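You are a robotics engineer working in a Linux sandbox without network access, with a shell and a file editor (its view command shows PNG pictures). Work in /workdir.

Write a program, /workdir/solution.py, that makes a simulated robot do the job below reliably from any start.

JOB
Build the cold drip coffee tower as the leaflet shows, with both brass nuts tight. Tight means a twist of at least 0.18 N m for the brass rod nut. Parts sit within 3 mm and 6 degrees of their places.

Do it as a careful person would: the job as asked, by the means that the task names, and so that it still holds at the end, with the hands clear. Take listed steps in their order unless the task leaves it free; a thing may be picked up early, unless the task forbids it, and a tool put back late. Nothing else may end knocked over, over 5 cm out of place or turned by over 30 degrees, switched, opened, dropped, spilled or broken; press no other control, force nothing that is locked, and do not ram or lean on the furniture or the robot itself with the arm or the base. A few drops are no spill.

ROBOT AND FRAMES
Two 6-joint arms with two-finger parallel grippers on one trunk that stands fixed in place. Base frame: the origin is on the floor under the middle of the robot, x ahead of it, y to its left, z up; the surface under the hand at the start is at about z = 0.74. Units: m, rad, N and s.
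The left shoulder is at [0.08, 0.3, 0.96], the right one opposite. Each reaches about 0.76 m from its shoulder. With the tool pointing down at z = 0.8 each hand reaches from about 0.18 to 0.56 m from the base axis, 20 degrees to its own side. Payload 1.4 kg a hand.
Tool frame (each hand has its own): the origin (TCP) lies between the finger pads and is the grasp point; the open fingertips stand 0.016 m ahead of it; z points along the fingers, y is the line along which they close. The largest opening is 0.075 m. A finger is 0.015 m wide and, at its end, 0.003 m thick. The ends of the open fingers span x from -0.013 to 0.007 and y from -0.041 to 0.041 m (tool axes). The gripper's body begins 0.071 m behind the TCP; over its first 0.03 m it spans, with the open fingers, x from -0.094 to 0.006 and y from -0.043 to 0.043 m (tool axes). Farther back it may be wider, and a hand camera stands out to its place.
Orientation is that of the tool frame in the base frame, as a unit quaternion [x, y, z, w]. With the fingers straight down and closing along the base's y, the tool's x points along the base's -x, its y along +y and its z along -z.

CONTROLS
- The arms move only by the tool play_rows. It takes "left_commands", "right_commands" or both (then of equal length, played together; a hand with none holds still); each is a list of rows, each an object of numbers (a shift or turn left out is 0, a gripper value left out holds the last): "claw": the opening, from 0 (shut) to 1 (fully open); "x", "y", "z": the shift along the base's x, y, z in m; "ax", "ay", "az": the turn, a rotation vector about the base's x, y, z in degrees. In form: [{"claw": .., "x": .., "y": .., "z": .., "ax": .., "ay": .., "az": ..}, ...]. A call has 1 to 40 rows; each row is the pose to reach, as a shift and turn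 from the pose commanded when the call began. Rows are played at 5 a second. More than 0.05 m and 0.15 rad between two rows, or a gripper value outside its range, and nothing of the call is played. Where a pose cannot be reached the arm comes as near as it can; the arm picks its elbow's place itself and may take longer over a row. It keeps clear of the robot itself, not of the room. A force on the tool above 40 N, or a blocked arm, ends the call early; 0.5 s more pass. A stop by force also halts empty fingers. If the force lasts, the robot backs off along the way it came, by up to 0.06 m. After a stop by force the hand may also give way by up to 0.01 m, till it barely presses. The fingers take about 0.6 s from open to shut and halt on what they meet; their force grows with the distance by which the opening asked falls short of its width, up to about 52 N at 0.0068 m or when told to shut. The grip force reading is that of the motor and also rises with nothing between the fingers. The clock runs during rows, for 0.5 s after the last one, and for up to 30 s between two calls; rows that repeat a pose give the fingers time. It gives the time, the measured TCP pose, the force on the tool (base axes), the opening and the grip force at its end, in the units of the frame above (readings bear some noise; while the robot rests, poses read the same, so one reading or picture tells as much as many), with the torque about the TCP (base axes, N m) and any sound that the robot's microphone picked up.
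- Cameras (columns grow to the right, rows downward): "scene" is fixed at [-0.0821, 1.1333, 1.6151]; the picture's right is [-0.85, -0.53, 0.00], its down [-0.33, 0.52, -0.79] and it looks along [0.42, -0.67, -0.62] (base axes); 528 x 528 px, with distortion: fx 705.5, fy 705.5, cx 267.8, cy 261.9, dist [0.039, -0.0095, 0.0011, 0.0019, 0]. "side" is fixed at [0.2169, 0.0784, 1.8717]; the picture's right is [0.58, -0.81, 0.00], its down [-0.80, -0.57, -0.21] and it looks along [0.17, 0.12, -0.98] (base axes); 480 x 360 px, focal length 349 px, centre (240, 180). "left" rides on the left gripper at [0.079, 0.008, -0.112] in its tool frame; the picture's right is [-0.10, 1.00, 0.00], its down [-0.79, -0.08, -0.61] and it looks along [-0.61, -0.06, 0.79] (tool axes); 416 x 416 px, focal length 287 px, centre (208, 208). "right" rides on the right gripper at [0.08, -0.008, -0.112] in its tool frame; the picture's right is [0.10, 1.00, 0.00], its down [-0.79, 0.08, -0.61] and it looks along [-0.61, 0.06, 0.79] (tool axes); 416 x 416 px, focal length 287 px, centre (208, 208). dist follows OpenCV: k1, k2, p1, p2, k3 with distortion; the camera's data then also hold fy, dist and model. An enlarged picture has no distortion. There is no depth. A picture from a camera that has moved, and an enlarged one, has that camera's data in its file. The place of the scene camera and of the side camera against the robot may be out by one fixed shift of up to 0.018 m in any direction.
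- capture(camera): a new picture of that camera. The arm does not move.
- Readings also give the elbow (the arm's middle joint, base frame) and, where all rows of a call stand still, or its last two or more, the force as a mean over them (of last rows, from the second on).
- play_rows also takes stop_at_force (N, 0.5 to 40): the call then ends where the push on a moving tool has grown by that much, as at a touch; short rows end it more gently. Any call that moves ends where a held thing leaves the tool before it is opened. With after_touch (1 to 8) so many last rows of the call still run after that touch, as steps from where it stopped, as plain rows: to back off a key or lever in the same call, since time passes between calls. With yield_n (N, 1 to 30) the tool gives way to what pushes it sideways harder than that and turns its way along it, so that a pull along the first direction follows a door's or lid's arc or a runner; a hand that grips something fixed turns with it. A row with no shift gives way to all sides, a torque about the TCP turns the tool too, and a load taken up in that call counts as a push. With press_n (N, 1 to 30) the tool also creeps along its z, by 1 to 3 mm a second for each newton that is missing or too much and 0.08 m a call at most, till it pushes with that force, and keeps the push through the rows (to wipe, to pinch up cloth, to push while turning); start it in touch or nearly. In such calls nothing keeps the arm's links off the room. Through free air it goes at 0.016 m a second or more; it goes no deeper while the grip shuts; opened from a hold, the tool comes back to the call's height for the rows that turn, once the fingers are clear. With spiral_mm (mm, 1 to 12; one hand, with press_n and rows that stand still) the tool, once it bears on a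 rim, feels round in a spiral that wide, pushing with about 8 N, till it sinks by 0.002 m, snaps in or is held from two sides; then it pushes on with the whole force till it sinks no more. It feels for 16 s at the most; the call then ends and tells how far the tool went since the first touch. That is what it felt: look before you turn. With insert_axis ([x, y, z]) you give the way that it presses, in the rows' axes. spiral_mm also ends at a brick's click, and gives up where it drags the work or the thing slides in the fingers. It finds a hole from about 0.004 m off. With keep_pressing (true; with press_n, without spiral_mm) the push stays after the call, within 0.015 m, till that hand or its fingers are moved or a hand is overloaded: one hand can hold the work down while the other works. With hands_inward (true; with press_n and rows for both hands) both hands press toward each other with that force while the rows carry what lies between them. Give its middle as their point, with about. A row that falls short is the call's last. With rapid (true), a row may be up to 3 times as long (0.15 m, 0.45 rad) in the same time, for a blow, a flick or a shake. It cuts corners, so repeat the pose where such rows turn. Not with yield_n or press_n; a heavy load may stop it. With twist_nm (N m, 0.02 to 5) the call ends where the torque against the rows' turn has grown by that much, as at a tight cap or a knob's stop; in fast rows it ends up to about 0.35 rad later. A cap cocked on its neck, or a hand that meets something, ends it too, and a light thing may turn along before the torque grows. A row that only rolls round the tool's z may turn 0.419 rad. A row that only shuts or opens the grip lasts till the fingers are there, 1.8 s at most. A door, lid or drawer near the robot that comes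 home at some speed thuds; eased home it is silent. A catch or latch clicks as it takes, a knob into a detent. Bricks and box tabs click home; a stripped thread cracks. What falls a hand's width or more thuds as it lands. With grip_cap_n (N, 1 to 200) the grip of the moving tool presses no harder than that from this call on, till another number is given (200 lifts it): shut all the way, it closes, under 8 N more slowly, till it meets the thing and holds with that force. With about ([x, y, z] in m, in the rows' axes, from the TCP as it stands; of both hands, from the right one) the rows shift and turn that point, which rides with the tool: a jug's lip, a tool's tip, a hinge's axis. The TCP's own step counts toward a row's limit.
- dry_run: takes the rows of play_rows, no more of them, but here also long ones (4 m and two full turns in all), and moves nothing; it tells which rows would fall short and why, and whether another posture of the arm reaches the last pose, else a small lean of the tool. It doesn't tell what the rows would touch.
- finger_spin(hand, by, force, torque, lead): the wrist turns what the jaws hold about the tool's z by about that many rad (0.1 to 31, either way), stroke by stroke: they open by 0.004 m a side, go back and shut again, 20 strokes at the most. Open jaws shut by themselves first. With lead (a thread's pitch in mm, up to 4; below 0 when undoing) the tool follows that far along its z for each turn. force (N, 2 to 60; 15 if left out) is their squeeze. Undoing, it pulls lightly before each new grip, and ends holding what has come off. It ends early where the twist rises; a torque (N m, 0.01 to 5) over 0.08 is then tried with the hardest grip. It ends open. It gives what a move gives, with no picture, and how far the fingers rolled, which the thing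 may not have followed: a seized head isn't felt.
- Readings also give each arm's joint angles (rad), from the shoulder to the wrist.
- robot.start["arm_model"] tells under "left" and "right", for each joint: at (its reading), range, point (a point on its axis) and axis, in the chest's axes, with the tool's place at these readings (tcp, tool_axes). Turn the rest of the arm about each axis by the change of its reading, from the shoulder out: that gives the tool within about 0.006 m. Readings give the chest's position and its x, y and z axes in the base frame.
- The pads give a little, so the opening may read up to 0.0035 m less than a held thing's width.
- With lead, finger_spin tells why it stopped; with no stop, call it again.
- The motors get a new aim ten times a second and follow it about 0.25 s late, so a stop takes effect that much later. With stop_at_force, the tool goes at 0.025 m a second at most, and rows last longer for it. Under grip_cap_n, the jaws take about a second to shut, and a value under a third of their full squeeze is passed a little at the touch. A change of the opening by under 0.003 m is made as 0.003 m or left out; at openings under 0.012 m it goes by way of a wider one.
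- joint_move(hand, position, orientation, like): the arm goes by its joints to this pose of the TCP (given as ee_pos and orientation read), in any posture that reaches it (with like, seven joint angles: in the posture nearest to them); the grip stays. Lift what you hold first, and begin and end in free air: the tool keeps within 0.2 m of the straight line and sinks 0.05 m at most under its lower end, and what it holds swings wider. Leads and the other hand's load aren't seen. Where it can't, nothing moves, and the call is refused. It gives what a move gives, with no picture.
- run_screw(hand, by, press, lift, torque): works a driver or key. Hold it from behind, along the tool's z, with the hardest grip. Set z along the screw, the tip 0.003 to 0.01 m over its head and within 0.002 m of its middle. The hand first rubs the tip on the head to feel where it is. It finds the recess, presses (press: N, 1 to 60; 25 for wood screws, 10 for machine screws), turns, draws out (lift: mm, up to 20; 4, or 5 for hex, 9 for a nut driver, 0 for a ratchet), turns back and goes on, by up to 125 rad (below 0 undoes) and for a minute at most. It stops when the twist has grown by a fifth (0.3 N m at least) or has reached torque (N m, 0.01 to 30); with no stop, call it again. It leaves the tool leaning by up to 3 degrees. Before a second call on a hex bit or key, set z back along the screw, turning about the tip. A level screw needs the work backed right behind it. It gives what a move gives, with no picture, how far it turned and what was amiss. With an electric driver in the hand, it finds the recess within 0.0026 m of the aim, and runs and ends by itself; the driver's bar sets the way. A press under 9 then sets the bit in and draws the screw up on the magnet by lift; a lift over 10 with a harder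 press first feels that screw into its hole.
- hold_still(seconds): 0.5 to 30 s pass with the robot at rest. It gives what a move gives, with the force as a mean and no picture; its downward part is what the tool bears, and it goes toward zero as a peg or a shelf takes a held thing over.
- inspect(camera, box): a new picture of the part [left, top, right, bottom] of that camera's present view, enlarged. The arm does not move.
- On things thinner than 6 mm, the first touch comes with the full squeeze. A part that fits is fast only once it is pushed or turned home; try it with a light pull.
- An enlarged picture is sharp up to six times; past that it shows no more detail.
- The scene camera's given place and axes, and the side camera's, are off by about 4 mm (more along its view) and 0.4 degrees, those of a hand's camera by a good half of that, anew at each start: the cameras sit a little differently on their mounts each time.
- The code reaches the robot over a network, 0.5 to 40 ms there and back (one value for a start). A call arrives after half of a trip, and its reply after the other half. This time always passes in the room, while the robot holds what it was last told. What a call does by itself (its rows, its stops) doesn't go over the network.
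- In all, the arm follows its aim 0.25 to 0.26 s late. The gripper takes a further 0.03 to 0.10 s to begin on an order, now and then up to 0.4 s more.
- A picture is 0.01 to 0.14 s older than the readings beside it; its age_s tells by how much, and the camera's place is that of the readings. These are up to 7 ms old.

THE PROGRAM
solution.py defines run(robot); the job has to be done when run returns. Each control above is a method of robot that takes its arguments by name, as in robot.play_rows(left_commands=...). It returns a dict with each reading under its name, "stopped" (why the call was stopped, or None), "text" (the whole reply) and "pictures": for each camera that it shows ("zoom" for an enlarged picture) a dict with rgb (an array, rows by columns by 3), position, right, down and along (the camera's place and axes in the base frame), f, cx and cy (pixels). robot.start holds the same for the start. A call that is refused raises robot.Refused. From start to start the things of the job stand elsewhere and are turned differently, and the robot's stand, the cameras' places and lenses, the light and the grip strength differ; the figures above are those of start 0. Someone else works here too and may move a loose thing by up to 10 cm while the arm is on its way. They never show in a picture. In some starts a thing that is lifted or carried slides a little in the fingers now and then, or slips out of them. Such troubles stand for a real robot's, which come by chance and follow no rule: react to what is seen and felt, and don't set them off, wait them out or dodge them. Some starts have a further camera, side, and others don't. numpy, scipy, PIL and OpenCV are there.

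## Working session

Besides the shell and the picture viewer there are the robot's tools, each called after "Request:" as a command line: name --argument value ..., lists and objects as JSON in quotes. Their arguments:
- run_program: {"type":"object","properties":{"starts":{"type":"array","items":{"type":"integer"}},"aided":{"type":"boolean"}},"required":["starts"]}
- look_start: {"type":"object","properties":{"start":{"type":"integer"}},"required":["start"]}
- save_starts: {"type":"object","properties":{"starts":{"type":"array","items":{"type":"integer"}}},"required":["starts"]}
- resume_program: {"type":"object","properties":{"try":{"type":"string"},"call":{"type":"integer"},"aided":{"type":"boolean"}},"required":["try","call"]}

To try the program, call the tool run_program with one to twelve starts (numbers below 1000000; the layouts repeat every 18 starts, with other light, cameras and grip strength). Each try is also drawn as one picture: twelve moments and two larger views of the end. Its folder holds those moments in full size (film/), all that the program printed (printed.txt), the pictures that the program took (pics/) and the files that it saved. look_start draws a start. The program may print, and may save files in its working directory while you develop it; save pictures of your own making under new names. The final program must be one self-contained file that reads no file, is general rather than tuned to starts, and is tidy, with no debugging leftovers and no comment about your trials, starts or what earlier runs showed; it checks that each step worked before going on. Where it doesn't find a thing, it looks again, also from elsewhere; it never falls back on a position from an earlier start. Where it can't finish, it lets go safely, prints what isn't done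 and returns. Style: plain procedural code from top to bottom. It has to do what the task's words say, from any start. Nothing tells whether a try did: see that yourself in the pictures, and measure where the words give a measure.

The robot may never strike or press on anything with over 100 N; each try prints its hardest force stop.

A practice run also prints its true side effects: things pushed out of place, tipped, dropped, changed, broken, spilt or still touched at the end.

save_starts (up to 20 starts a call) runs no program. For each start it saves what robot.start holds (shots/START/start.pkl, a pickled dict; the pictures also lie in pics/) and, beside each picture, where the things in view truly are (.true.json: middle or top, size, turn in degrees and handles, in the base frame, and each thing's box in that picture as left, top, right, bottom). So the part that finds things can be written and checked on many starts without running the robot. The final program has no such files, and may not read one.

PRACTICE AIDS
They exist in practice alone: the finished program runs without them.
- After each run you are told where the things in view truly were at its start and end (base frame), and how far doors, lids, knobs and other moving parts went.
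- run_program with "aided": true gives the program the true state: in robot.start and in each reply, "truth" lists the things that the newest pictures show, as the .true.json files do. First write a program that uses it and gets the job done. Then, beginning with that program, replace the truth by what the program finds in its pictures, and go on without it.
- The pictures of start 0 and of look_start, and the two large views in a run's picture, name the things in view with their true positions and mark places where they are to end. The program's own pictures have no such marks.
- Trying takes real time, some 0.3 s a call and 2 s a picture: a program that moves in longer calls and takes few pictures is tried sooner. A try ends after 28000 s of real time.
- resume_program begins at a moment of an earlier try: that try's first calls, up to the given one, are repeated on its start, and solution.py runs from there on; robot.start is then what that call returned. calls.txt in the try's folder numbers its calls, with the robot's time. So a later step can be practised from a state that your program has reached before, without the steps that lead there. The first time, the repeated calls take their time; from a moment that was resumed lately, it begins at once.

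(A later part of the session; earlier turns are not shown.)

View /tmp/m.png

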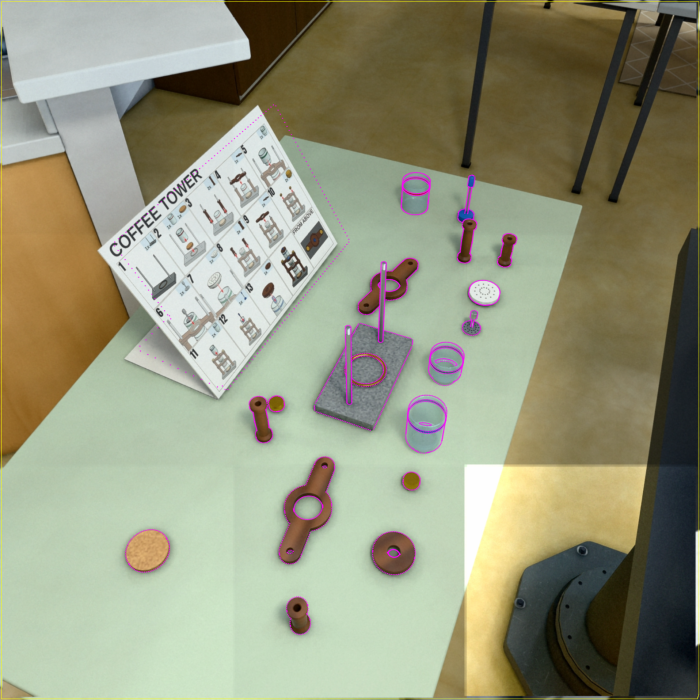

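```bash
cd /workdir && wc -l src/* && cat src/10_head* src/20_shapes* src/40_arm* src/45_body*
```

```text
   82 src/10_head.py
  164 src/20_shapes.py
  353 src/30_vision.py
  140 src/40_arm.py
  133 src/45_body.py
  182 src/50_motion.py
  295 src/60_survey.py
  152 src/65_watch.py
  114 src/70_grasp.py
  203 src/80_steps.py
   95 src/85_nuts.py
   90 src/90_run.py
 2003 total
"""Builds the cold drip coffee tower with two soft, loosely calibrated arms."""
import cv2
import numpy as np
from scipy.spatial.transform import Rotation

HANDS = ("left", "right")
SIDE = {"left": 1, "right": -1}
OTHER = {"left": "right", "right": "left"}
TABLE = 0.74
MM = 0.001
DEG = np.pi / 180
UP = np.array([0.0, 0.0, 1.0])
RANDOM = np.random.default_rng(1)


# ---------------------------------------------------------------- rigid poses

def turn(vector):
    return cv2.Rodrigues(np.asarray(vector, float))[0]


def turn_vector(R):
    return Rotation.from_matrix(R).as_rotvec()


def unit(v):
    return v / (np.linalg.norm(v, axis=-1, keepdims=True) + 1e-12)


def wrap(angle, period=2 * np.pi):
    return (angle + period / 2) % period - period / 2


def pose(R, p):
    T = np.eye(4)
    T[:3, :3] = R
    T[:3, 3] = p
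    return T


def upright(x, y, z=TABLE, yaw=0.0):
    return pose(turn(UP * yaw), [x, y, z])


def inverse(T):
    return pose(T[:3, :3].T, -T[:3, :3].T @ T[:3, 3])


def apply(T, points):
    return np.asarray(points) @ T[:3, :3].T + T[:3, 3]


def apply_each(poses, points):
    return points @ np.swapaxes(poses[..., :3, :3], -1, -2) + poses[..., None, :3, 3]


def shifted(T, shift):
    return pose(np.eye(3), shift) @ T


def tool_pose(p, heading, tilt):
    """A tool that closes on a level line and points down, tilted toward its heading."""
    return pose(turn(UP * heading) @ turn([0, np.pi - tilt, 0]), p)


def twisted(T, twist):
    """The pose shifted by twist[:3] and turned about its own origin by twist[3:]."""
    return pose(turn(twist[3:]) @ T[:3, :3], T[:3, 3] + twist[:3])


def twist_between(A, B):
    return np.r_[B[:3, 3] - A[:3, 3], turn_vector(B[:3, :3] @ A[:3, :3].T)]


def yaw_of(T):
    return np.arctan2(T[1, 0], T[0, 0])


def lean_of(T):
    return np.arccos(np.clip(T[2, 2], -1, 1))


# ---------------------------------------------------------------- shapes of the things
# A piece is a list of edge samples (point, the normals of its two faces), a list of solids (a box
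# cut to a hollow cylinder: low corner, high corner, x, inner and outer radius) and a material.
# Sizes are given in mm. A thing is a dict with its kind and the pose T of its foot.

WOOD, CORK, BRASS, BLUE, RED, GREEN, GREY, STEEL, GLASS, DARK, STONE, TABLETOP = range(12)
ROD_X = 70 * MM
ROD_TOP = 200 * MM
LEAFLET_SLANT = 150 / 260


def lathe(profile, material, x=0.0):
    """A turned piece from its closed, anticlockwise (radius, height) profile."""
    points = np.array(profile, float)
    steps = np.roll(points, -1, 0) - points
    normals = unit(np.c_[steps[:, 1], -steps[:, 0]])
    facets = 72 if points[:, 0].max() > 20 else 36
    angles = np.arange(facets) * 2 * np.pi / facets
    half = np.pi / facets

    def swept(rz, lag=0.0):
        return np.c_[rz[0] * np.cos(angles + lag), rz[0] * np.sin(angles + lag), np.full(facets, rz[1])]

    edges, solids = [], []
    for i, (point, step) in enumerate(zip(points, steps)):
        if point[0] > 0 and normals[i - 1] @ step < 0:
            ring = np.c_[swept(point), swept(normals[i - 1]), swept(normals[i])]
            edges.append(ring[::1 if point[0] > 8 else 3])
        radius = min(point[0], point[0] + step[0])
        if radius > 0:
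            count = int(abs(step[1]) / 2.5)
            for k in range(count):
                edges.append(np.c_[swept(point + step * (k + 0.5) / count),
                                   swept(normals[i], -half), swept(normals[i], half)])
            if step[1] > 0:
                solids.append([x - radius, -radius, point[1], x + radius, radius, point[1] + step[1],
                               x, points[:, 0].min(), radius])
    edges = np.vstack(edges)
    edges[:, 0] += x
    return edges, np.array(solids), material


def block(low, high, material, axes=(0, 1, 2), bore=(0.0, 0.0)):
    """A box with its edges along the given axes, and an upright bore (x, radius)."""
    corners = np.array([low, high], float)
    edges = []
    for a in axes:
        b, c = (a + 1) % 3, (a + 2) % 3
        for along in np.arange(low[a] + 3, high[a] - 2, 3.0):
            for i, j in ((0, 0), (0, 1), (1, 0), (1, 1)):
                row = np.zeros(9)
                row[[a, b, c, 3 + b, 6 + c]] = along, corners[i, b], corners[j, c], 2 * i - 1, 2 * j - 1
                edges.append(row)
    return np.array(edges), np.array([[*low, *high, *bore, 1000.0]]), material


def sheet(corners, spacing, material, solids=()):
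    """The rim of a thin, nearly flat piece, along the open line through its corners."""
    corners = np.array(corners, float)
    normal = unit(np.cross(corners, np.roll(corners, -1, 0)).sum(0))
    edges = []
    for a, b in zip(corners, corners[1:]):
        outward = 0.01 * unit(np.cross(b - a, normal))
        count = max(2, int(np.linalg.norm(b - a) / spacing))
        edges += [np.r_[a + (b - a) * (k + 0.5) / count, outward + normal, outward - normal] for k in range(count)]
    return np.array(edges), np.array(solids).reshape(-1, 9), material


def tube(inner, outer, low, high, material, bevel=0.0, x=0.0):
    top = [(outer, high - bevel), (outer - bevel, high)] if bevel else [(outer, high)]
    return lathe([(inner, low), (outer, low), *top, (inner, high)], material, x)


def spindle(h):
    return lathe([(4.6, 0), (13, 0), (13, 7), (9.3, 11), (10.2, h / 2), (9.3, h - 11), (13, h - 7), (13, h),
                  (4.6, h)], WOOD)


def vessel(radius, height, band, colour, neck):
    return shape(radius, height, tube(radius, radius + 0.3, band, band + 4.4, colour),
                 tube(radius - 2, radius, 15, height, GLASS), tube(0, neck, 0, 15, GLASS))


def fingertip(side):
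    corners = [(-24.7, 37.5, -9.6), (-15.7, 37.5, 2.9), (-3.2, 37.5, 15.7), (5.8, 37.5, 15.7), (5.8, 39.8, 15.7),
               (6.3, 43.8, -9.6)]
    return sheet(np.array(corners) * [1, side, 1], 0.7, DARK)


def shape(radius, height, *pieces):
    edges = np.vstack([p[0] for p in pieces])
    return {"radius": radius * MM, "height": height * MM, "pieces": [p[0][:, :3] * MM for p in pieces],
            "points": edges[:, :3] * MM, "face_a": edges[:, 3:6], "face_b": edges[:, 6:9],
            "material": np.concatenate([np.full(len(p[0]), p[2]) for p in pieces]),
            "solids": np.vstack([p[1] for p in pieces]) * MM,
            "solid_material": np.concatenate([np.full(len(p[1]), p[2]) for p in pieces])}


SHAPES = {
    "leaflet": shape(290, 260,
                     sheet([(0, -212, 2), (0, 212, 2), (150, 212, 260), (150, -212, 260), (0, -212, 2)], 8, GREY,
                           [[0, -208, 6, 1, 208, 256, 0, 0, 1000], [20, -205, 0, 175, 205, 6, 0, 0, 1000]]),
                     sheet([(10, 212, 2), (190, 212, 2), (190, -212, 2), (10, -212, 2)], 16, GREY)),
    "base": shape(107, 200, block((-95, -50, 1.5), (95, 50, 19), STONE),
                  lathe([(32.1 + 2.5 * np.cos(a), 22 + 2 * np.sin(a)) for a in (np.arange(8) + 0.5) * np.pi / 4], BRASS),
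                  tube(0, 3.9, 20, 200, STEEL, 0, 70), tube(0, 3.9, 20, 200, STEEL, 0, -70)),
    "mat": shape(29, 9, tube(0, 29, 0, 9, CORK, 1.5)),
    "beaker": vessel(28, 65, 49.5, RED, 28),
    "long": shape(13, 88, spindle(88)),
    "short": shape(13, 62, spindle(62)),
    "yoke": shape(85, 10, tube(21, 34, 0, 10, WOOD, 0.8),
                  tube(4.7, 15, 0, 10, WOOD, 0.8, 70), tube(4.7, 15, 0, 10, WOOD, 0.8, -70),
                  block((27, -15, 0), (70, 15, 9.7), WOOD, (0,), (70, 4.7)),
                  block((-70, -15, 0), (-27, 15, 9.7), WOOD, (0,), (-70, 4.7))),
    "cup": vessel(27, 56, 41, GREEN, 20),
    "sieve": shape(16, 43, tube(0, 16, 0, 3, GREY), tube(0, 2, 3, 29, STEEL), tube(0, 6, 29, 43, STEEL, 2.5)),
    "spreader": shape(28, 14, tube(0, 28, 5, 14, GREY), tube(0, 23, 0, 5, GREY)),
    "nut": shape(13, 16, lathe([(0, 0), (9, 0), (9, 4), (12.5, 4), (12.5, 13), (10.5, 16), (0, 16)], BRASS)),
    "flask": vessel(28, 86, 69.4, BLUE, 20),
    "valve": shape(16, 104, tube(0, 16, 0, 11, BLUE), tube(0, 3, 11, 82, STEEL), tube(0, 6, 82, 104, BLUE, 2.5)),
    "lid": shape(29, 15, tube(8.7, 29, 5.5, 15, WOOD, 1.8), tube(8.7, 24, 0, 5.5, WOOD)),
    "trunk": shape(460, 700, block((-90, -440, 70), (155, 440, 155), DARK), tube(0, 35, 155, 700, DARK, 0, -50)),
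    "fingertips": shape(50, 16, fingertip(1), fingertip(-1)),
}
TRUNK = {"kind": "trunk", "T": upright(0, 0)}
THINGS = []


def among_solids(thing, points):
    """Points in the axes of a thing's solids; the leaflet's slant with its board."""
    local = apply(inverse(thing["T"]), points)
    if thing["kind"] == "leaflet":
        local[..., 0] -= LEAFLET_SLANT * local[..., 2]
    return local


def gap(thing, centres, radii):
    """The distance of each ball from the thing; it is exact only up to 4 cm."""
    form, local = SHAPES[thing["kind"]], among_solids(thing, centres)
    solids = form["solids"]
    result = np.maximum(solids[:, :3].min(0) - local, local - solids[:, 3:6].max(0)).max(-1)
    near = result - radii < 0.04
    if near.any():
        p = local[near][:, None]
        box = np.maximum(solids[:, :3] - p, p - solids[:, 3:6])
        r = np.hypot(p[..., 0] - solids[:, 6], p[..., 1])
        flat = np.maximum(box[..., :2].max(-1), np.maximum(r - solids[:, 8], solids[:, 7] - r))
        both = np.maximum(flat, box[..., 2])
        result[near] = np.where(both < 0, both, np.hypot(flat.clip(0), box[..., 2].clip(0))).min(1)
    return result - radii


def is_vessel(thing):
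    return GLASS in SHAPES[thing["kind"]]["solid_material"]


def middle_of(thing):
    return apply(thing["T"], UP * SHAPES[thing["kind"]]["height"] / 2)


def without(things, *left_out):
    return [thing for thing in things if not any(thing is other for other in left_out)]


# ---------------------------------------------------------------- the arms' kinematics
# Angles: yaw, shoulder, elbow, wrist pitch, wrist swing, roll. "links" are where the links truly
# stand; the motors' readings differ from them by the gears' play and by calibrated offsets.

UPPER_ARM = 0.264
FOREARM = np.array([-0.06, 0.0, 0.245])
WRIST = 0.074
TOOL = np.array([0.044, 0.0, 0.1663])
CHAIN = ((2, (0.02, 0, 0)), (1, (0, 0, UPPER_ARM)), (1, FOREARM), (1, (0, 0, WRIST)), (0, (0, 0, 0)), (2, TOOL))
# The elbow is kept well short of straight, where the arm is too unsteady for fine work.
JOINT_LOW = np.array([-2.3, -1.45, 0.52, -1.49, -1.45, -2.0])
JOINT_HIGH = np.array([2.3, 2.0, 2.9, 1.52, 1.45, 2.0])
PLAY = np.array([4.7, 1.1, 0.6, 1.0, 2.7, 1.7]) * 1e-3
# How far a motor's aim has to lead its joint to overcome friction, turning up and turning down.
DRAG = np.array([[12, 25, 17, 23, 24, 21], [-12, -25, -24, -26, -23, -20]]) * 1e-3
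# Likely sizes of the calibration's unknowns: joint offsets, twist of the arm's mount, shift of
# the hand, turn of its camera about the fingertips, sag of three joints per metre of lever.
SPREAD = np.r_[0.02, 0.02, 0.02, 0.04, 0.04, 0.05, [0.005] * 3, 0.006, 0.02, 0.002,
               0.002, 0.002, 0.005, [0.004] * 3, 0.02, 0.03, 0.06]
ARMS = {}


def chain(angles):
    """The frames at the six joints' far ends, from the shoulder; the last is the tool's."""
    angles = np.asarray(angles)
    T, frames = np.eye(4), []
    for i, (axis, link) in enumerate(CHAIN):
        a, b = (axis + 1) % 3, (axis + 2) % 3
        step = np.zeros(angles.shape[:-1] + (4, 4))
        step[..., 3, 3] = step[..., axis, axis] = 1
        step[..., a, a] = step[..., b, b] = np.cos(angles[..., i])
        step[..., b, a] = np.sin(angles[..., i])
        step[..., a, b] = -step[..., b, a]
        step[..., :3, 3] = step[..., :3, :3] @ np.array(link, float)
        T = T @ step
        frames.append(T)
    return np.stack(frames, -3)


def jacobian(frames, point):
    """The twist of a point on the tool for a unit turn of each joint."""
    axes = np.array([frames[i, :3, axis] for i, (axis, _) in enumerate(CHAIN)])
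    pivots = np.array([apply(frames[i], -np.array(link)) for i, (_, link) in enumerate(CHAIN)])
    return np.vstack([np.cross(axes, point - pivots).T, axes.T])


def solve_joints(hand, tools):
    """Link angles for tool poses; for poses out of reach, they lie beyond the joints' ends."""
    T = inverse(ARMS[hand]["mount"]) @ tools @ inverse(ARMS[hand]["hand"])
    x, z = T[..., :3, 0], T[..., :3, 2]
    wrist = T[..., :3, 3] - T[..., :3, :3] @ TOOL
    yaw = np.arctan2(wrist[..., 1], wrist[..., 0])
    out = np.stack([np.cos(yaw), np.sin(yaw), 0 * yaw], -1)
    pitch = np.arctan2((z * out).sum(-1), z[..., 2]) % (2 * np.pi)
    swing = np.arcsin(np.clip((z * np.cross(out, UP)).sum(-1), -1, 1))
    swing_axis = out * np.cos(pitch)[..., None] - UP * np.sin(pitch)[..., None]
    roll = np.arctan2((np.cross(swing_axis, x) * z).sum(-1), (swing_axis * x).sum(-1))
    r = (wrist * out).sum(-1) - 0.02 - WRIST * np.sin(pitch)
    h = wrist[..., 2] - WRIST * np.cos(pitch)
    fore = np.linalg.norm(FOREARM)
    bend = np.arccos(np.clip((r * r + h * h - UPPER_ARM ** 2 - fore ** 2) / (2 * UPPER_ARM * fore), -1, 1))
    shoulder = np.arctan2(r, h) - np.arctan2(fore * np.sin(bend), UPPER_ARM + fore * np.cos(bend))
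    elbow = bend - np.arctan2(FOREARM[0], FOREARM[2])
    return np.stack([yaw, shoulder, elbow, pitch - shoulder - elbow, swing, roll], -1)


def joint_room(hand, links):
    """How far the joints stay inside their ends; below 0, the posture is out of reach."""
    motors = links - ARMS[hand]["calibration"][:6] * SPREAD[:6]
    return np.minimum(np.minimum(motors - JOINT_LOW, JOINT_HIGH - motors).min(-1), links[..., 2] - JOINT_LOW[2])


def levers(angles):
    """How far the hand's weight hangs out from the shoulder, elbow and wrist."""
    frames = chain(angles)
    return -jacobian(frames, apply(frames[5], [-0.044, 0, -0.15]))[2, 1:4]


def offsets(hand, angles):
    values = ARMS[hand]["calibration"] * SPREAD
    return values[:6] + np.r_[0, values[18:] * levers(angles), 0, 0]


def calibrate(hand, calibration):
    arm, values = ARMS[hand], calibration * SPREAD
    arm["calibration"] = calibration
    arm["mount"] = twisted(arm["given_mount"], values[6:12])
    arm["hand"] = pose(np.eye(3), values[12:15])
    arm["camera"] = pose(turn(values[15:18]), 0) @ arm["given_camera"]


def links_now(hand):
    return ARMS[hand]["gears"] + offsets(hand, ARMS[hand]["gears"])


def frames_at(hand, links):
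    frames = ARMS[hand]["mount"] @ chain(links)
    frames[..., 5, :, :] = frames[..., 5, :, :] @ ARMS[hand]["hand"]
    return frames


def tool_now(hand):
    return frames_at(hand, links_now(hand))[5]


def camera_basis(hand, gears):
    """The hand camera's pose, and its twist for a unit change of each of the calibration's unknowns."""
    frames = frames_at(hand, gears + offsets(hand, gears))
    camera = frames[5] @ ARMS[hand]["camera"]
    joints = jacobian(frames, camera[:3, 3])
    carriers = []
    for frame in (ARMS[hand]["mount"], frames[5]):
        carriers.append(np.kron(np.eye(2), frame[:3, :3]))
        carriers[-1][:3, 3:] = np.cross(frame[:3, :3].T, camera[:3, 3] - frame[:3, 3]).T
    return camera, np.hstack([joints, *carriers, joints[:, 1:4] * levers(gears)]) * SPREAD


def read_pose(reply, hand):
    return pose(Rotation.from_quat(reply[hand + "_orientation"]).as_matrix(), reply[hand + "_ee_pos"])


def read_motors(reply, hand):
    """The motors' angles, sharpened by the finer reading of the tool's position."""
    q, s = np.array(reply[hand + "_joint angles"]), -SIDE[hand]
    angles = np.array([s * q[0], q[1], q[3], q[4], s * (q[5] - np.pi / 2), s * q[6]])
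    frames = ARMS[hand]["given_mount"] @ chain(angles)
    J = jacobian(frames, frames[5, :3, 3])[:3]
    return angles + J.T @ np.linalg.solve(J @ J.T + 0.02 * np.eye(3), reply[hand + "_ee_pos"] - frames[5, :3, 3])


def set_up_arm(start, hand):
    points = np.array(start["arm_model"][hand]["point"])
    shoulder = np.round(start["chest position"], 3) + [points[0, 0], points[0, 1], points[1, 2]]
    ARMS[hand] = arm = {"given_mount": pose(np.eye(3), shoulder), "held": None, "opening": start[hand + "_opening"],
                        "given_camera": inverse(read_pose(start, hand)) @ lens_of(start["pictures"][hand])["T"],
                        "drag": DRAG.copy(), "anchored": False, "reading": list(start[hand + "_joint angles"])}
    arm["gears"] = arm["aim"] = read_motors(start, hand)
    calibrate(hand, np.zeros(len(SPREAD)))


# ---------------------------------------------------------------- the room that an arm takes up

FULL_OPENING = 0.075
# A finger's cross-sections in mm: z, x from, x to, thickness.
FINGER = np.array([(-72, -95, 8, 24), (-60, -95, 8, 24), (-50, -58, 7, 24), (-10, -25, 6, 6.5), (3, -16, 6, 4.5),
                   (16, -3, 6, 2.4)])


def balls(a, b, radius):
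    count = int(np.linalg.norm(np.subtract(b, a)) / max(1.3 * radius, 5)) + 2
    return np.c_[np.linspace(a, b, count), np.full(count, radius)] * MM


def finger_balls(side, levels):
    rows = []
    for z in levels:
        low, high, radius = (np.interp(z, FINGER[:, 0], column) for column in FINGER.T[1:] * [[1], [1], [0.5]])
        rows.append(balls((low + radius, side * radius, z), (high - radius, side * radius, z), radius))
    return np.vstack(rows)


# Convex pieces: the frame that carries each, the side to which it opens, and its balls.
BODY = [(1, 0, balls((0, 0, -190), (0, 0, 0), 42)),
        (2, 0, balls((60, 0, -245), (0, 0, -215), 50)),
        (2, 0, balls((0, 0, -215), (0, 0, 0), 40)),
        (3, 0, np.vstack([balls((0, 0, -74), (-50, 0, -20), 42), balls((0, 0, 0), (-55, 0, 0), 40)])),
        (5, 0, balls((-44, 0, -170), (-44, 0, -115), 34)),
        (5, 0, balls((-20, 0, -126), (80, 0, -123), 10)),
        (5, 0, balls((85, -8, -122), (85, 8, -122), 16)),
        (5, 0, np.vstack([balls((-73, y, -78), (-16, y, -78), 22) for y in (-23, 0, 23)]
                         + [balls((x, -39, -64), (x, 39, -64), 8) for x in (-87, -1)]))]
BODY += [(5, side, finger_balls(side, levels))
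         for levels in ((-60, -50, -38, -28, -20, -14, -10), (-10, -5, 0, 4, 8, 12, 14.7)) for side in (1, -1)]
BODY_RADII = np.concatenate([piece[:, 3] for _, _, piece in BODY])
PAD = np.array([1, 0, 11]) * MM
# The farther a piece of the hand lies from the pads, the less sure its place is.
BODY_MARGINS = np.concatenate([(frame == 5) * 7 * MM * ramp(np.linalg.norm(piece[:, :3] - PAD, axis=1), 0.02, 0.09)
                               for frame, _, piece in BODY])


def body_at(hand, links, opening):
    """The centres of the balls, piece by piece."""
    frames = frames_at(hand, links)
    return [apply_each(frames[..., frame, :, :], piece[:, :3] + [0, side * opening / 2, 0])
            for frame, side, piece in BODY]


def room_around(centres, radii, things):
    """For each set of balls, its least distance from the things, up to 4 cm."""
    least = np.full(centres.shape[:-2], 0.04)
    flat = centres.reshape(-1, 3)
    flat = flat[flat[:, 2] < TABLE + 0.4]
    for thing in things:
        if (np.abs(flat[:, :2] - thing["T"][:2, 3]).max(1) < SHAPES[thing["kind"]]["radius"] + 0.09).any():
            least = np.minimum(least, gap(thing, centres, radii).min(-1))
    return least


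def clearance(hand, links, opening, things):
    """For each posture, how near the arm comes to the things, the trunk or the table.
    Fingertips are meant to go near the table, so their height counts tenfold."""
    centres = np.concatenate(body_at(hand, links, opening), -2)
    height = (centres[..., 2] - BODY_RADII - TABLE) * np.where(BODY_RADII < 6 * MM, 10, 1)
    return np.minimum(height.min(-1), room_around(centres, BODY_RADII + BODY_MARGINS, things + [TRUNK]))


def arms_apart(hand, links, other_links):
    large = BODY_RADII > 11.5 * MM
    own, other = (np.concatenate(body_at(h, q, 0.075), -2)[..., large, :]
                  for h, q in ((hand, links), (OTHER[hand], other_links)))
    squares = (own ** 2).sum(-1)[..., None] + (other ** 2).sum(-1) - 2 * own @ other.T
    return (np.sqrt(np.abs(squares)) - BODY_RADII[large] - BODY_RADII[large, None]).min((-1, -2))


def travel_clearance(hand, links, opening=FULL_OPENING):
    """The clearance of an arm under way, with its load, also from the other arm."""
    arm = ARMS[hand]
    things = without(THINGS, arm["held"])
    tools = frames_at(hand, links)[..., 5, :, :]
    least = np.minimum(clearance(hand, links, opening, things), tools[..., 2, 3] - TABLE - 0.016)
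    if arm["held"]:
        points = SHAPES[arm["held"]["kind"]]["points"]
        load = apply_each(tools @ arm["grip"], points[RANDOM.integers(len(points), size=100)])
        least = np.minimum(least, np.minimum(room_around(load, 0.0, things + [TRUNK]), load[..., 2].min(-1) - TABLE))
    return np.minimum(least, arms_apart(hand, links, links_now(OTHER[hand])))


def joint_path(corners, step):
    """Postures along straight legs in joint space, so near that nothing moves much over step between two."""
    lengths = np.r_[0, np.cumsum(np.linalg.norm(np.diff(corners, axis=0) * [0.6, 0.6, 0.4, 0.3, 0.25, 0.15], axis=1))]
    at = np.linspace(0, lengths[-1], int(lengths[-1] / step) + 2)
    return np.column_stack([np.interp(at, lengths, column) for column in np.transpose(corners)])


def plan_path(hand, goal, opening):
    """The corners of a short way to a posture that keeps clear of everything, or None."""
    ends = np.array([links_now(hand), goal])
    end_room, end_points = travel_clearance(hand, ends, opening), frames_at(hand, ends)[:, 5, :3, 3]
    stops = best_stops = ends + (ends[::-1] - ends) / 4
    passable, best_cost = None, np.inf
    for attempt in range(400):
        if attempt > 20 and attempt % 3:
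            stops = best_stops + RANDOM.normal(0, 0.12, (2, 6)) * RANDOM.uniform(0, 1.3, (2, 1)) ** 2
        elif attempt:
            detour = RANDOM.uniform([-0.2, -1, -0.4, -0.7, -0.2, -0.2], [0.2, 0, 0.9, 0.5, 0.2, 0.2], (2, 6))
            stops = ends + (ends[::-1] - ends) * RANDOM.uniform(0, 0.7, (2, 1)) ** 2 + detour * min(1.3, 0.2 + attempt / 30)
        way = np.vstack([ends[0], stops.clip(JOINT_LOW + 0.08, JOINT_HIGH - 0.08), goal])
        for step in (0.04, 0.012):
            path = joint_path(way, step)
            away = np.linalg.norm(frames_at(hand, path)[:, 5, None, :3, 3] - end_points, axis=2)
            wanted = np.minimum(0.03, (end_room - 0.003 - 0.2 * np.abs(end_room) + 0.15 * away).min(1))
            shortfall = np.maximum(wanted - travel_clearance(hand, path, opening), 0)
            cost = step * (shortfall + 0.0005).sum()
            if cost > best_cost:
                break
        else:
            best_stops, best_cost = way[1:3], cost
            if (shortfall <= 0.6 * wanted.clip(0)).all():
                passable, worst = way, shortfall.max()
        if passable is not None and worst <= attempt * 0.1 * MM:
            break
    return passable


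def in_the_way(hand, links, eyes, points):
    """Whether the arm, fingers aside, comes between an eye and a point."""
    large = BODY_RADII > 13 * MM
    centres = np.concatenate(body_at(hand, links, 0.0), -2)[..., large, :] - points[..., None, :]
    sight = (eyes - points)[..., None, :]
    along = np.clip((centres * sight).sum(-1) / (sight ** 2).sum(-1), 0, 1)
    return (np.linalg.norm(centres - along[..., None] * sight, axis=-1) < BODY_RADII[large] + 0.02).any(-1)
```

```bash
cd /workdir && cat src/50_motion* src/70_grasp*
```

```text
# ---------------------------------------------------------------- moving an arm

SHOULDER = np.eye(6)[1]
MOST_LAG = 0.048
REST = np.array([[-6, -14, 2, 4, -9, -8], [6, 14, 6, 6, 9, 8]]) * 1e-3


def take_readings(reply):
    for hand, arm in ARMS.items():
        motors = read_motors(reply, hand)
        arm["gears"] = motors - PLAY * np.clip((arm["aim"] - motors) / 0.012, -1, 1)
        arm["opening"], arm["reading"] = reply[hand + "_opening"], list(reply[hand + "_joint angles"])
        if arm["held"]:
            arm["held"]["T"] = tool_now(hand) @ arm["grip"]


def anchor_aim(robot, hand):
    """Rows count from the commanded pose; a joint move on the spot makes that pose known."""
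    arm = ARMS[hand]
    tool = arm["given_mount"] @ chain(arm["aim"])[5]
    try:
        take_readings(robot.joint_move(hand=hand, position=tool[:3, 3].tolist(), like=arm["reading"],
                                       orientation=Rotation.from_matrix(tool[:3, :3]).as_quat().tolist()))
        arm["anchored"] = True
    except robot.Refused:
        arm["anchored"] = False


def play(robot, hand, aims, opening=None, **options):
    """Plays the motors' aims as rows. Tells whether they all ran."""
    arm = ARMS[hand]
    steps = [arm["aim"]]
    for aim in np.clip(aims, JOINT_LOW - 0.01, JOINT_HIGH + 0.01):
        jump = twist_between(chain(steps[-1])[5], chain(aim)[5])
        count = int(max(np.linalg.norm(jump[:3]) / 0.046, np.linalg.norm(jump[3:]) / 0.128)) + 1
        steps += list(np.linspace(steps[-1], aim, count + 1)[1:])
    claw = {} if opening is None else {"claw": float(np.clip(opening / FULL_OPENING, 0, 1))}
    while len(steps) > 1:
        tools = chain(steps[:41])[:, 5]
        twists = np.array([twist_between(tools[0], tool) for tool in tools[1:]])
        twists = twists[np.maximum.accumulate(np.linalg.norm(twists[:, 3:], axis=1)) < 1.8] / [1, 1, 1, DEG, DEG, DEG]
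        rows = [dict(zip(("x", "y", "z", "ax", "ay", "az"), twist), **claw) for twist in twists.tolist()]
        try:
            reply = robot.play_rows(**{hand + "_commands": rows}, **options)
        except robot.Refused:
            arm["anchored"] = False
            return False
        steps = steps[len(rows):]
        cut_short = reply["stopped"] or "short by" in reply["text"]
        arm["aim"] = read_motors(reply, hand) if cut_short else steps[0]
        take_readings(reply)
        if cut_short:
            arm["anchored"] = False
            return False
    return True


def resting(lead):
    """The motors' leads eased so far into the joints' friction that no jolt or light touch moves them."""
    return np.clip(lead, *REST)


def follow(robot, hand, path, opening=None, free=True):
    """Takes the links along a path, each motor's aim leading its joint by that joint's drag.
    In free air, the lag that is left at the end tells the drag anew."""
    arm = ARMS[hand]
    anchor = links_now(hand)
    lead = resting(arm["aim"] - arm["gears"])
    zero = arm["gears"] - anchor + offsets(hand, anchor)
    way, aims = np.zeros(6), []
    for links in path:
        moves = np.abs(links - anchor) > 0.0008
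        way = np.where(moves, np.sign(links - anchor), way)
        anchor = np.where(moves, links, anchor)
        lead = np.select([way > 0, way < 0], arm["drag"], lead)
        aims.append(zero + anchor - offsets(hand, anchor) + lead)
    done = play(robot, hand, aims + [aims[-1], aims[-1], aims[-1] - lead + resting(lead)], opening)
    if done and free:
        lag = np.clip((aims[-1] - arm["gears"]) / DRAG, 0.1, 2.0) * DRAG
        arm["drag"] = np.where([way > 0, way < 0], lag, arm["drag"])
    return done


def eased(length):
    """Marks from 0 to length, at most 1 apart and closer at both ends."""
    count = int(length) + 4
    speeds = np.minimum(1, np.minimum(np.arange(1, count + 1) / 2.5, np.arange(count, 0, -1) ** 1.5 / 8))
    return np.cumsum(speeds) / speeds.sum() * length


def travel(robot, hand, goal, opening=None):
    """Goes to a posture by a way that keeps clear of everything, slowly where it is narrow.
    Tells whether it got there."""
    if not ARMS[hand]["anchored"]:
        anchor_aim(robot, hand)
    corners = plan_path(hand, goal, ARMS[hand]["opening"] if opening is None else opening) if joint_room(hand, goal) > 0 else None
    if corners is None:
        return False
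    path = joint_path(corners, 0.008)
    tools = frames_at(hand, path)[:, 5]
    steps = np.array([twist_between(a, b) for a, b in zip(tools, tools[1:])])
    pace = np.clip(travel_clearance(hand, path[1:], ARMS[hand]["opening"]) / 0.03, 0.3, 1)
    rows = np.r_[0, np.cumsum((np.linalg.norm(steps.reshape(-1, 2, 3), axis=2) / [0.04, 0.115]).max(1) / pace)]
    ARMS[hand]["drag"] = DRAG.copy()
    done = follow(robot, hand, np.column_stack([np.interp(eased(rows[-1]), rows, q) for q in path.T]), opening)
    return done and np.linalg.norm((tool_now(hand) - tools[-1])[:3, 3]) < 0.025


def glide(robot, hand, target, step=0.015, free=True):
    """Takes the tool along a straight line to a pose, or as far as the joints reach."""
    start = tool_now(hand)
    twist = twist_between(start, target)
    count = int(max(np.linalg.norm(twist[:3]) / step, np.linalg.norm(twist[3:]) / 0.08)) + 1
    path = solve_joints(hand, np.array([twisted(start, twist * (k + 1) / count) for k in range(count)]))
    reached = np.minimum.accumulate(joint_room(hand, path)) > min(0, joint_room(hand, links_now(hand))) - 0.02
    return reached[0] and follow(robot, hand, path[reached], free=free) and reached[-1]


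def sunk(hand, links, point, z):
    """The posture in which the shoulder alone has brought a point on the tool to the height z."""
    for _ in range(2):
        frames = frames_at(hand, links)
        place = apply(frames[5], point)
        links = links + SHOULDER * (z - place[2]) / jacobian(frames, place)[2, 1]
    return links


def course(hand, mark, goal):
    """The arm's frames after a dip to the goal's height, and by what twist a mark on the tool would miss the goal."""
    frames = frames_at(hand, sunk(hand, links_now(hand), mark[:3, 3], goal[2, 3]))
    return frames, twist_between(frames[5] @ mark, goal)


def poise(robot, hand, mark, goal, height, tolerance):
    """Brings a mark on the tool about so high over its goal that a dip would take it there.
    The last millimetres across are made by the wrist alone, which has the least friction."""
    point = mark[:3, 3]
    start = frames_at(hand, sunk(hand, solve_joints(hand, goal @ inverse(mark)), point, goal[2, 3] + height))[5]
    weights = np.array([1, 1, 1, 0.02, 0.02, 0.06])
    for attempt in range(20):
        links = links_now(hand)
        frames, miss = course(hand, mark, goal)
        excess = apply(tool_now(hand), point)[2] - goal[2, 3] - height
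        distance = np.linalg.norm(miss * [1, 1, 0, 0.25, 0.25, 0.1])
        if excess < -0.6 * height and distance < 0.02:
            done = follow(robot, hand, [sunk(hand, links, point, goal[2, 3] + height)], free=excess > -height)
        elif excess > 6 * MM or distance > (5 + attempt / 3) * MM:
            done = glide(robot, hand, start)
        else:
            J = jacobian(frames, apply(frames[5], point))[:, [1, 3, 4, 5]] * weights[:, None]
            step = np.linalg.solve(J.T @ J + 0.0005 * np.eye(4), J.T @ (miss * weights))
            if np.linalg.norm(J @ step) < tolerance * (1 + attempt / 12):
                return True
            step[np.linalg.norm(J * step, axis=0) < 0.5 * tolerance] = 0
            done = follow(robot, hand, [links + np.r_[0, 0, 0, step[1:]]])
        if not done:
            break
    return False


def dip(robot, hand, point, z, slack=0.8 * MM):
    """Sinks a point on the tool to the height z by the shoulder alone, while friction holds the
    other joints. It ends at a touch of a few newtons. Tells whether it got there."""
    arm = ARMS[hand]
    before = arm["gears"]
    for _ in range(8):
        lag = arm["aim"][1] - arm["gears"][1]
        touches = lag > MOST_LAG - 0.004 or (before - arm["gears"])[2:4].sum() > 0.01
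        if touches or apply(tool_now(hand), point)[2] < z + slack:
            break
        rest = (sunk(hand, links_now(hand), point, z) - links_now(hand))[1]
        first = max(lag, 0.7 * DRAG[0, 1])
        leads = np.linspace(first, min(first + max(rest, 0.005), MOST_LAG), 2 + int(min(rest, 0.03) / 0.008))
        if not play(robot, hand, [arm["aim"] + SHOULDER * (lead - lag) for lead in (*leads, leads[-1])]):
            break
    return apply(tool_now(hand), point)[2] < z + slack


def set_opening(robot, hand, opening, force=200):
    return play(robot, hand, [ARMS[hand]["aim"]] * 2, opening, grip_cap_n=force)


# ---------------------------------------------------------------- choosing grasps

# For each kind: how high over its foot the fingertips end and how wide it is there (mm), and the squeeze (N).
GRIPS = {"mat": (3.5, 58, 20), "beaker": (35, 56, 25), "long": (76, 26, 48), "short": (50, 26, 48),
         "yoke": (2, 68, 48), "cup": (30, 54, 25), "sieve": (32, 12, 25), "spreader": (5, 56, 25),
         "nut": (3, 26, 25), "flask": (50, 56, 25), "valve": (88, 12, 30), "lid": (5.5, 58, 25)}
TILTS = np.r_[-24:42:7, 44:86:4] * DEG
HEADINGS = np.arange(0, 360, 6) * DEG


def grasps(kind):
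    """Tool poses in a part's own frame, by tilt and heading."""
    heights = (GRIPS[kind][0] + 5 * (np.cos(TILTS) + np.abs(np.sin(TILTS)))) * MM
    return np.array([[tool_pose(UP * height, heading, tilt) @ pose(np.eye(3), -PAD) for heading in HEADINGS]
                     for height, tilt in zip(heights, TILTS)])


def wide_opening(kind):
    return min(FULL_OPENING, (GRIPS[kind][1] + 20) * MM)


def narrow_opening(kind):
    return min(FULL_OPENING, (GRIPS[kind][1] + 10) * MM)


def strain(hand, tools, drop, lift, opening, things):
    """How awkward it is to bring the tool down from lift over each pose, to it or to a height of up
    to drop over it; infinite where it can't be done. Returns the costs for some such heights, and these."""
    ends = np.linspace(drop, 0, 4 if drop else 1)
    room, free, elbow, costs = np.inf, 0.04, np.inf, []
    for z in np.r_[np.linspace(lift, drop + 0.012, 3), ends]:
        links = solve_joints(hand, shifted(tools, UP * z))
        room, elbow = np.minimum(room, joint_room(hand, links)), np.minimum(elbow, links[..., 2])
        free = np.where(room > 0.03, free, 0.0)
        free[free > MM] = np.minimum(free[free > MM], clearance(hand, links[free > MM], opening, things))
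        cost = 0.1 / room.clip(0.03) + 4 * MM / free.clip(MM) + 10 * (0.95 - elbow).clip(0) ** 2
        costs.append(np.where(free > MM, cost + links[..., 4:] ** 2 @ [1, 0.15] + 4 * np.sqrt(z) + 80 * z, np.inf))
    return np.array(costs[3:]), ends


def strain_at(hand, part, T, drop, lift, opening):
    things = without(THINGS, part) + [dict(part, T=T)]
    costs = strain(hand, T @ grasps(part["kind"]), drop, lift, opening, things)[0]
    return costs.min(0) + 0.5 * (TILTS[:, None] - 0.3) ** 2


def taking_strain(hand, part, T):
    return strain_at(hand, part, T, 0, hover_height(part["kind"]), wide_opening(part["kind"]))


def over_stroke(costs, angle):
    """For each heading, the worst cost along a clockwise turn by this angle."""
    return np.max([np.roll(costs, k, -1) for k in range(round(angle / HEADINGS[1]) + 1)], 0)


def best_grasp(kind, taking, leaving):
    """The cost and index of the best grasp for both ends of a move. Only the yoke's heading carries over."""
    if kind == "yoke":
        total = taking + np.minimum(leaving, np.roll(leaving, len(HEADINGS) // 2, 1))
    else:
        total = taking + leaving.min(1, keepdims=True)
    return total.min(), np.unravel_index(total.argmin(), total.shape)


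def hover_height(kind):
    return max(0.04, SHAPES[kind]["height"] - GRIPS[kind][0] * MM + 0.02)


def free_spots(part, hands):
    """Poses on the table, in front of the base and beside it, where the part would stand well clear of all else;
    those that are handiest for the hands come first."""
    base, form = the("base")["T"][:3, 3], SHAPES[part["kind"]]
    spots = np.array([upright(base[0] + x, base[1] + y, TABLE, RANDOM.uniform(0, np.pi))
                      for x in np.arange(form["radius"] - 0.215, 0.13, 0.035) for y in np.arange(-0.45, 0.46, 0.035)
                      if x < -0.1 or abs(y) > 0.2])
    spots = spots[room_around(apply_each(spots, form["points"][::7]), 0.0, without(surroundings(), part)) > 0.03]
    reaches = np.array([np.linalg.norm((spots - ARMS[hand]["mount"])[:, :2, 3], axis=1) for hand in hands])
    return spots[np.argsort(np.abs(reaches - 0.42).max(0) + RANDOM.uniform(0, 0.1, len(spots)))]


def plan_move(part, place):
    """The hand and grasp with which to take a part, and where to bring it: to its place if one grasp
    serves both ends, else to a spot on the table where it can be taken anew. None if there is no way."""
    kind = part["kind"]
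    taking = {hand: taking_strain(hand, part, part["T"]) for hand in HANDS}
    leaving = {hand: over_stroke(strain_at(hand, part, pose_of(place), place["drop"], place["over"] + 0.02,
                                           narrow_opening(kind)), place["turn"]) for hand in HANDS}
    takers, leavers = ([hand for hand in HANDS if np.isfinite(costs[hand].min())] for costs in (taking, leaving))
    if not (takers and leavers):
        return None
    cost, index, hand = min(best_grasp(kind, taking[hand], leaving[hand]) + (hand,) for hand in HANDS)
    plans = [(cost, hand, grasps(kind)[index], place)]
    if cost > 2.5 + sum(min(costs[hand].min() for hand in HANDS) for costs in (taking, leaving)):
        for T in free_spots(part, [min(HANDS, key=lambda h: costs[h].min()) for costs in (taking, leaving)])[:20]:
            between = {hand: taking_strain(hand, part, T) for hand in {*takers, *leavers}}
            cost, index, hand = min(best_grasp(kind, taking[hand], between[hand]) + (hand,) for hand in takers)
            cost += min(best_grasp(kind, between[h], leaving[h])[0] for h in leavers)
            if np.isfinite(cost):
                plans.append((cost + 1.5, hand, grasps(kind)[index], table_place(T)))
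            if len(plans) == 5:
                break
    cost, *plan = min(plans, key=lambda plan: plan[0])
    return plan if np.isfinite(cost) else None


def table_place(T):
    return {"T": T, "gate": 0.0, "over": 0.015, "drop": 4.5 * MM, "turn": 0.0, "leeway": 6 * MM}


def pose_of(place):
    """A place on the tower goes with the part that it lies on."""
    return place["on"]["T"] @ inverse(place["on"]["seat"]) @ place["seat"] if "seat" in place else place["T"]
```

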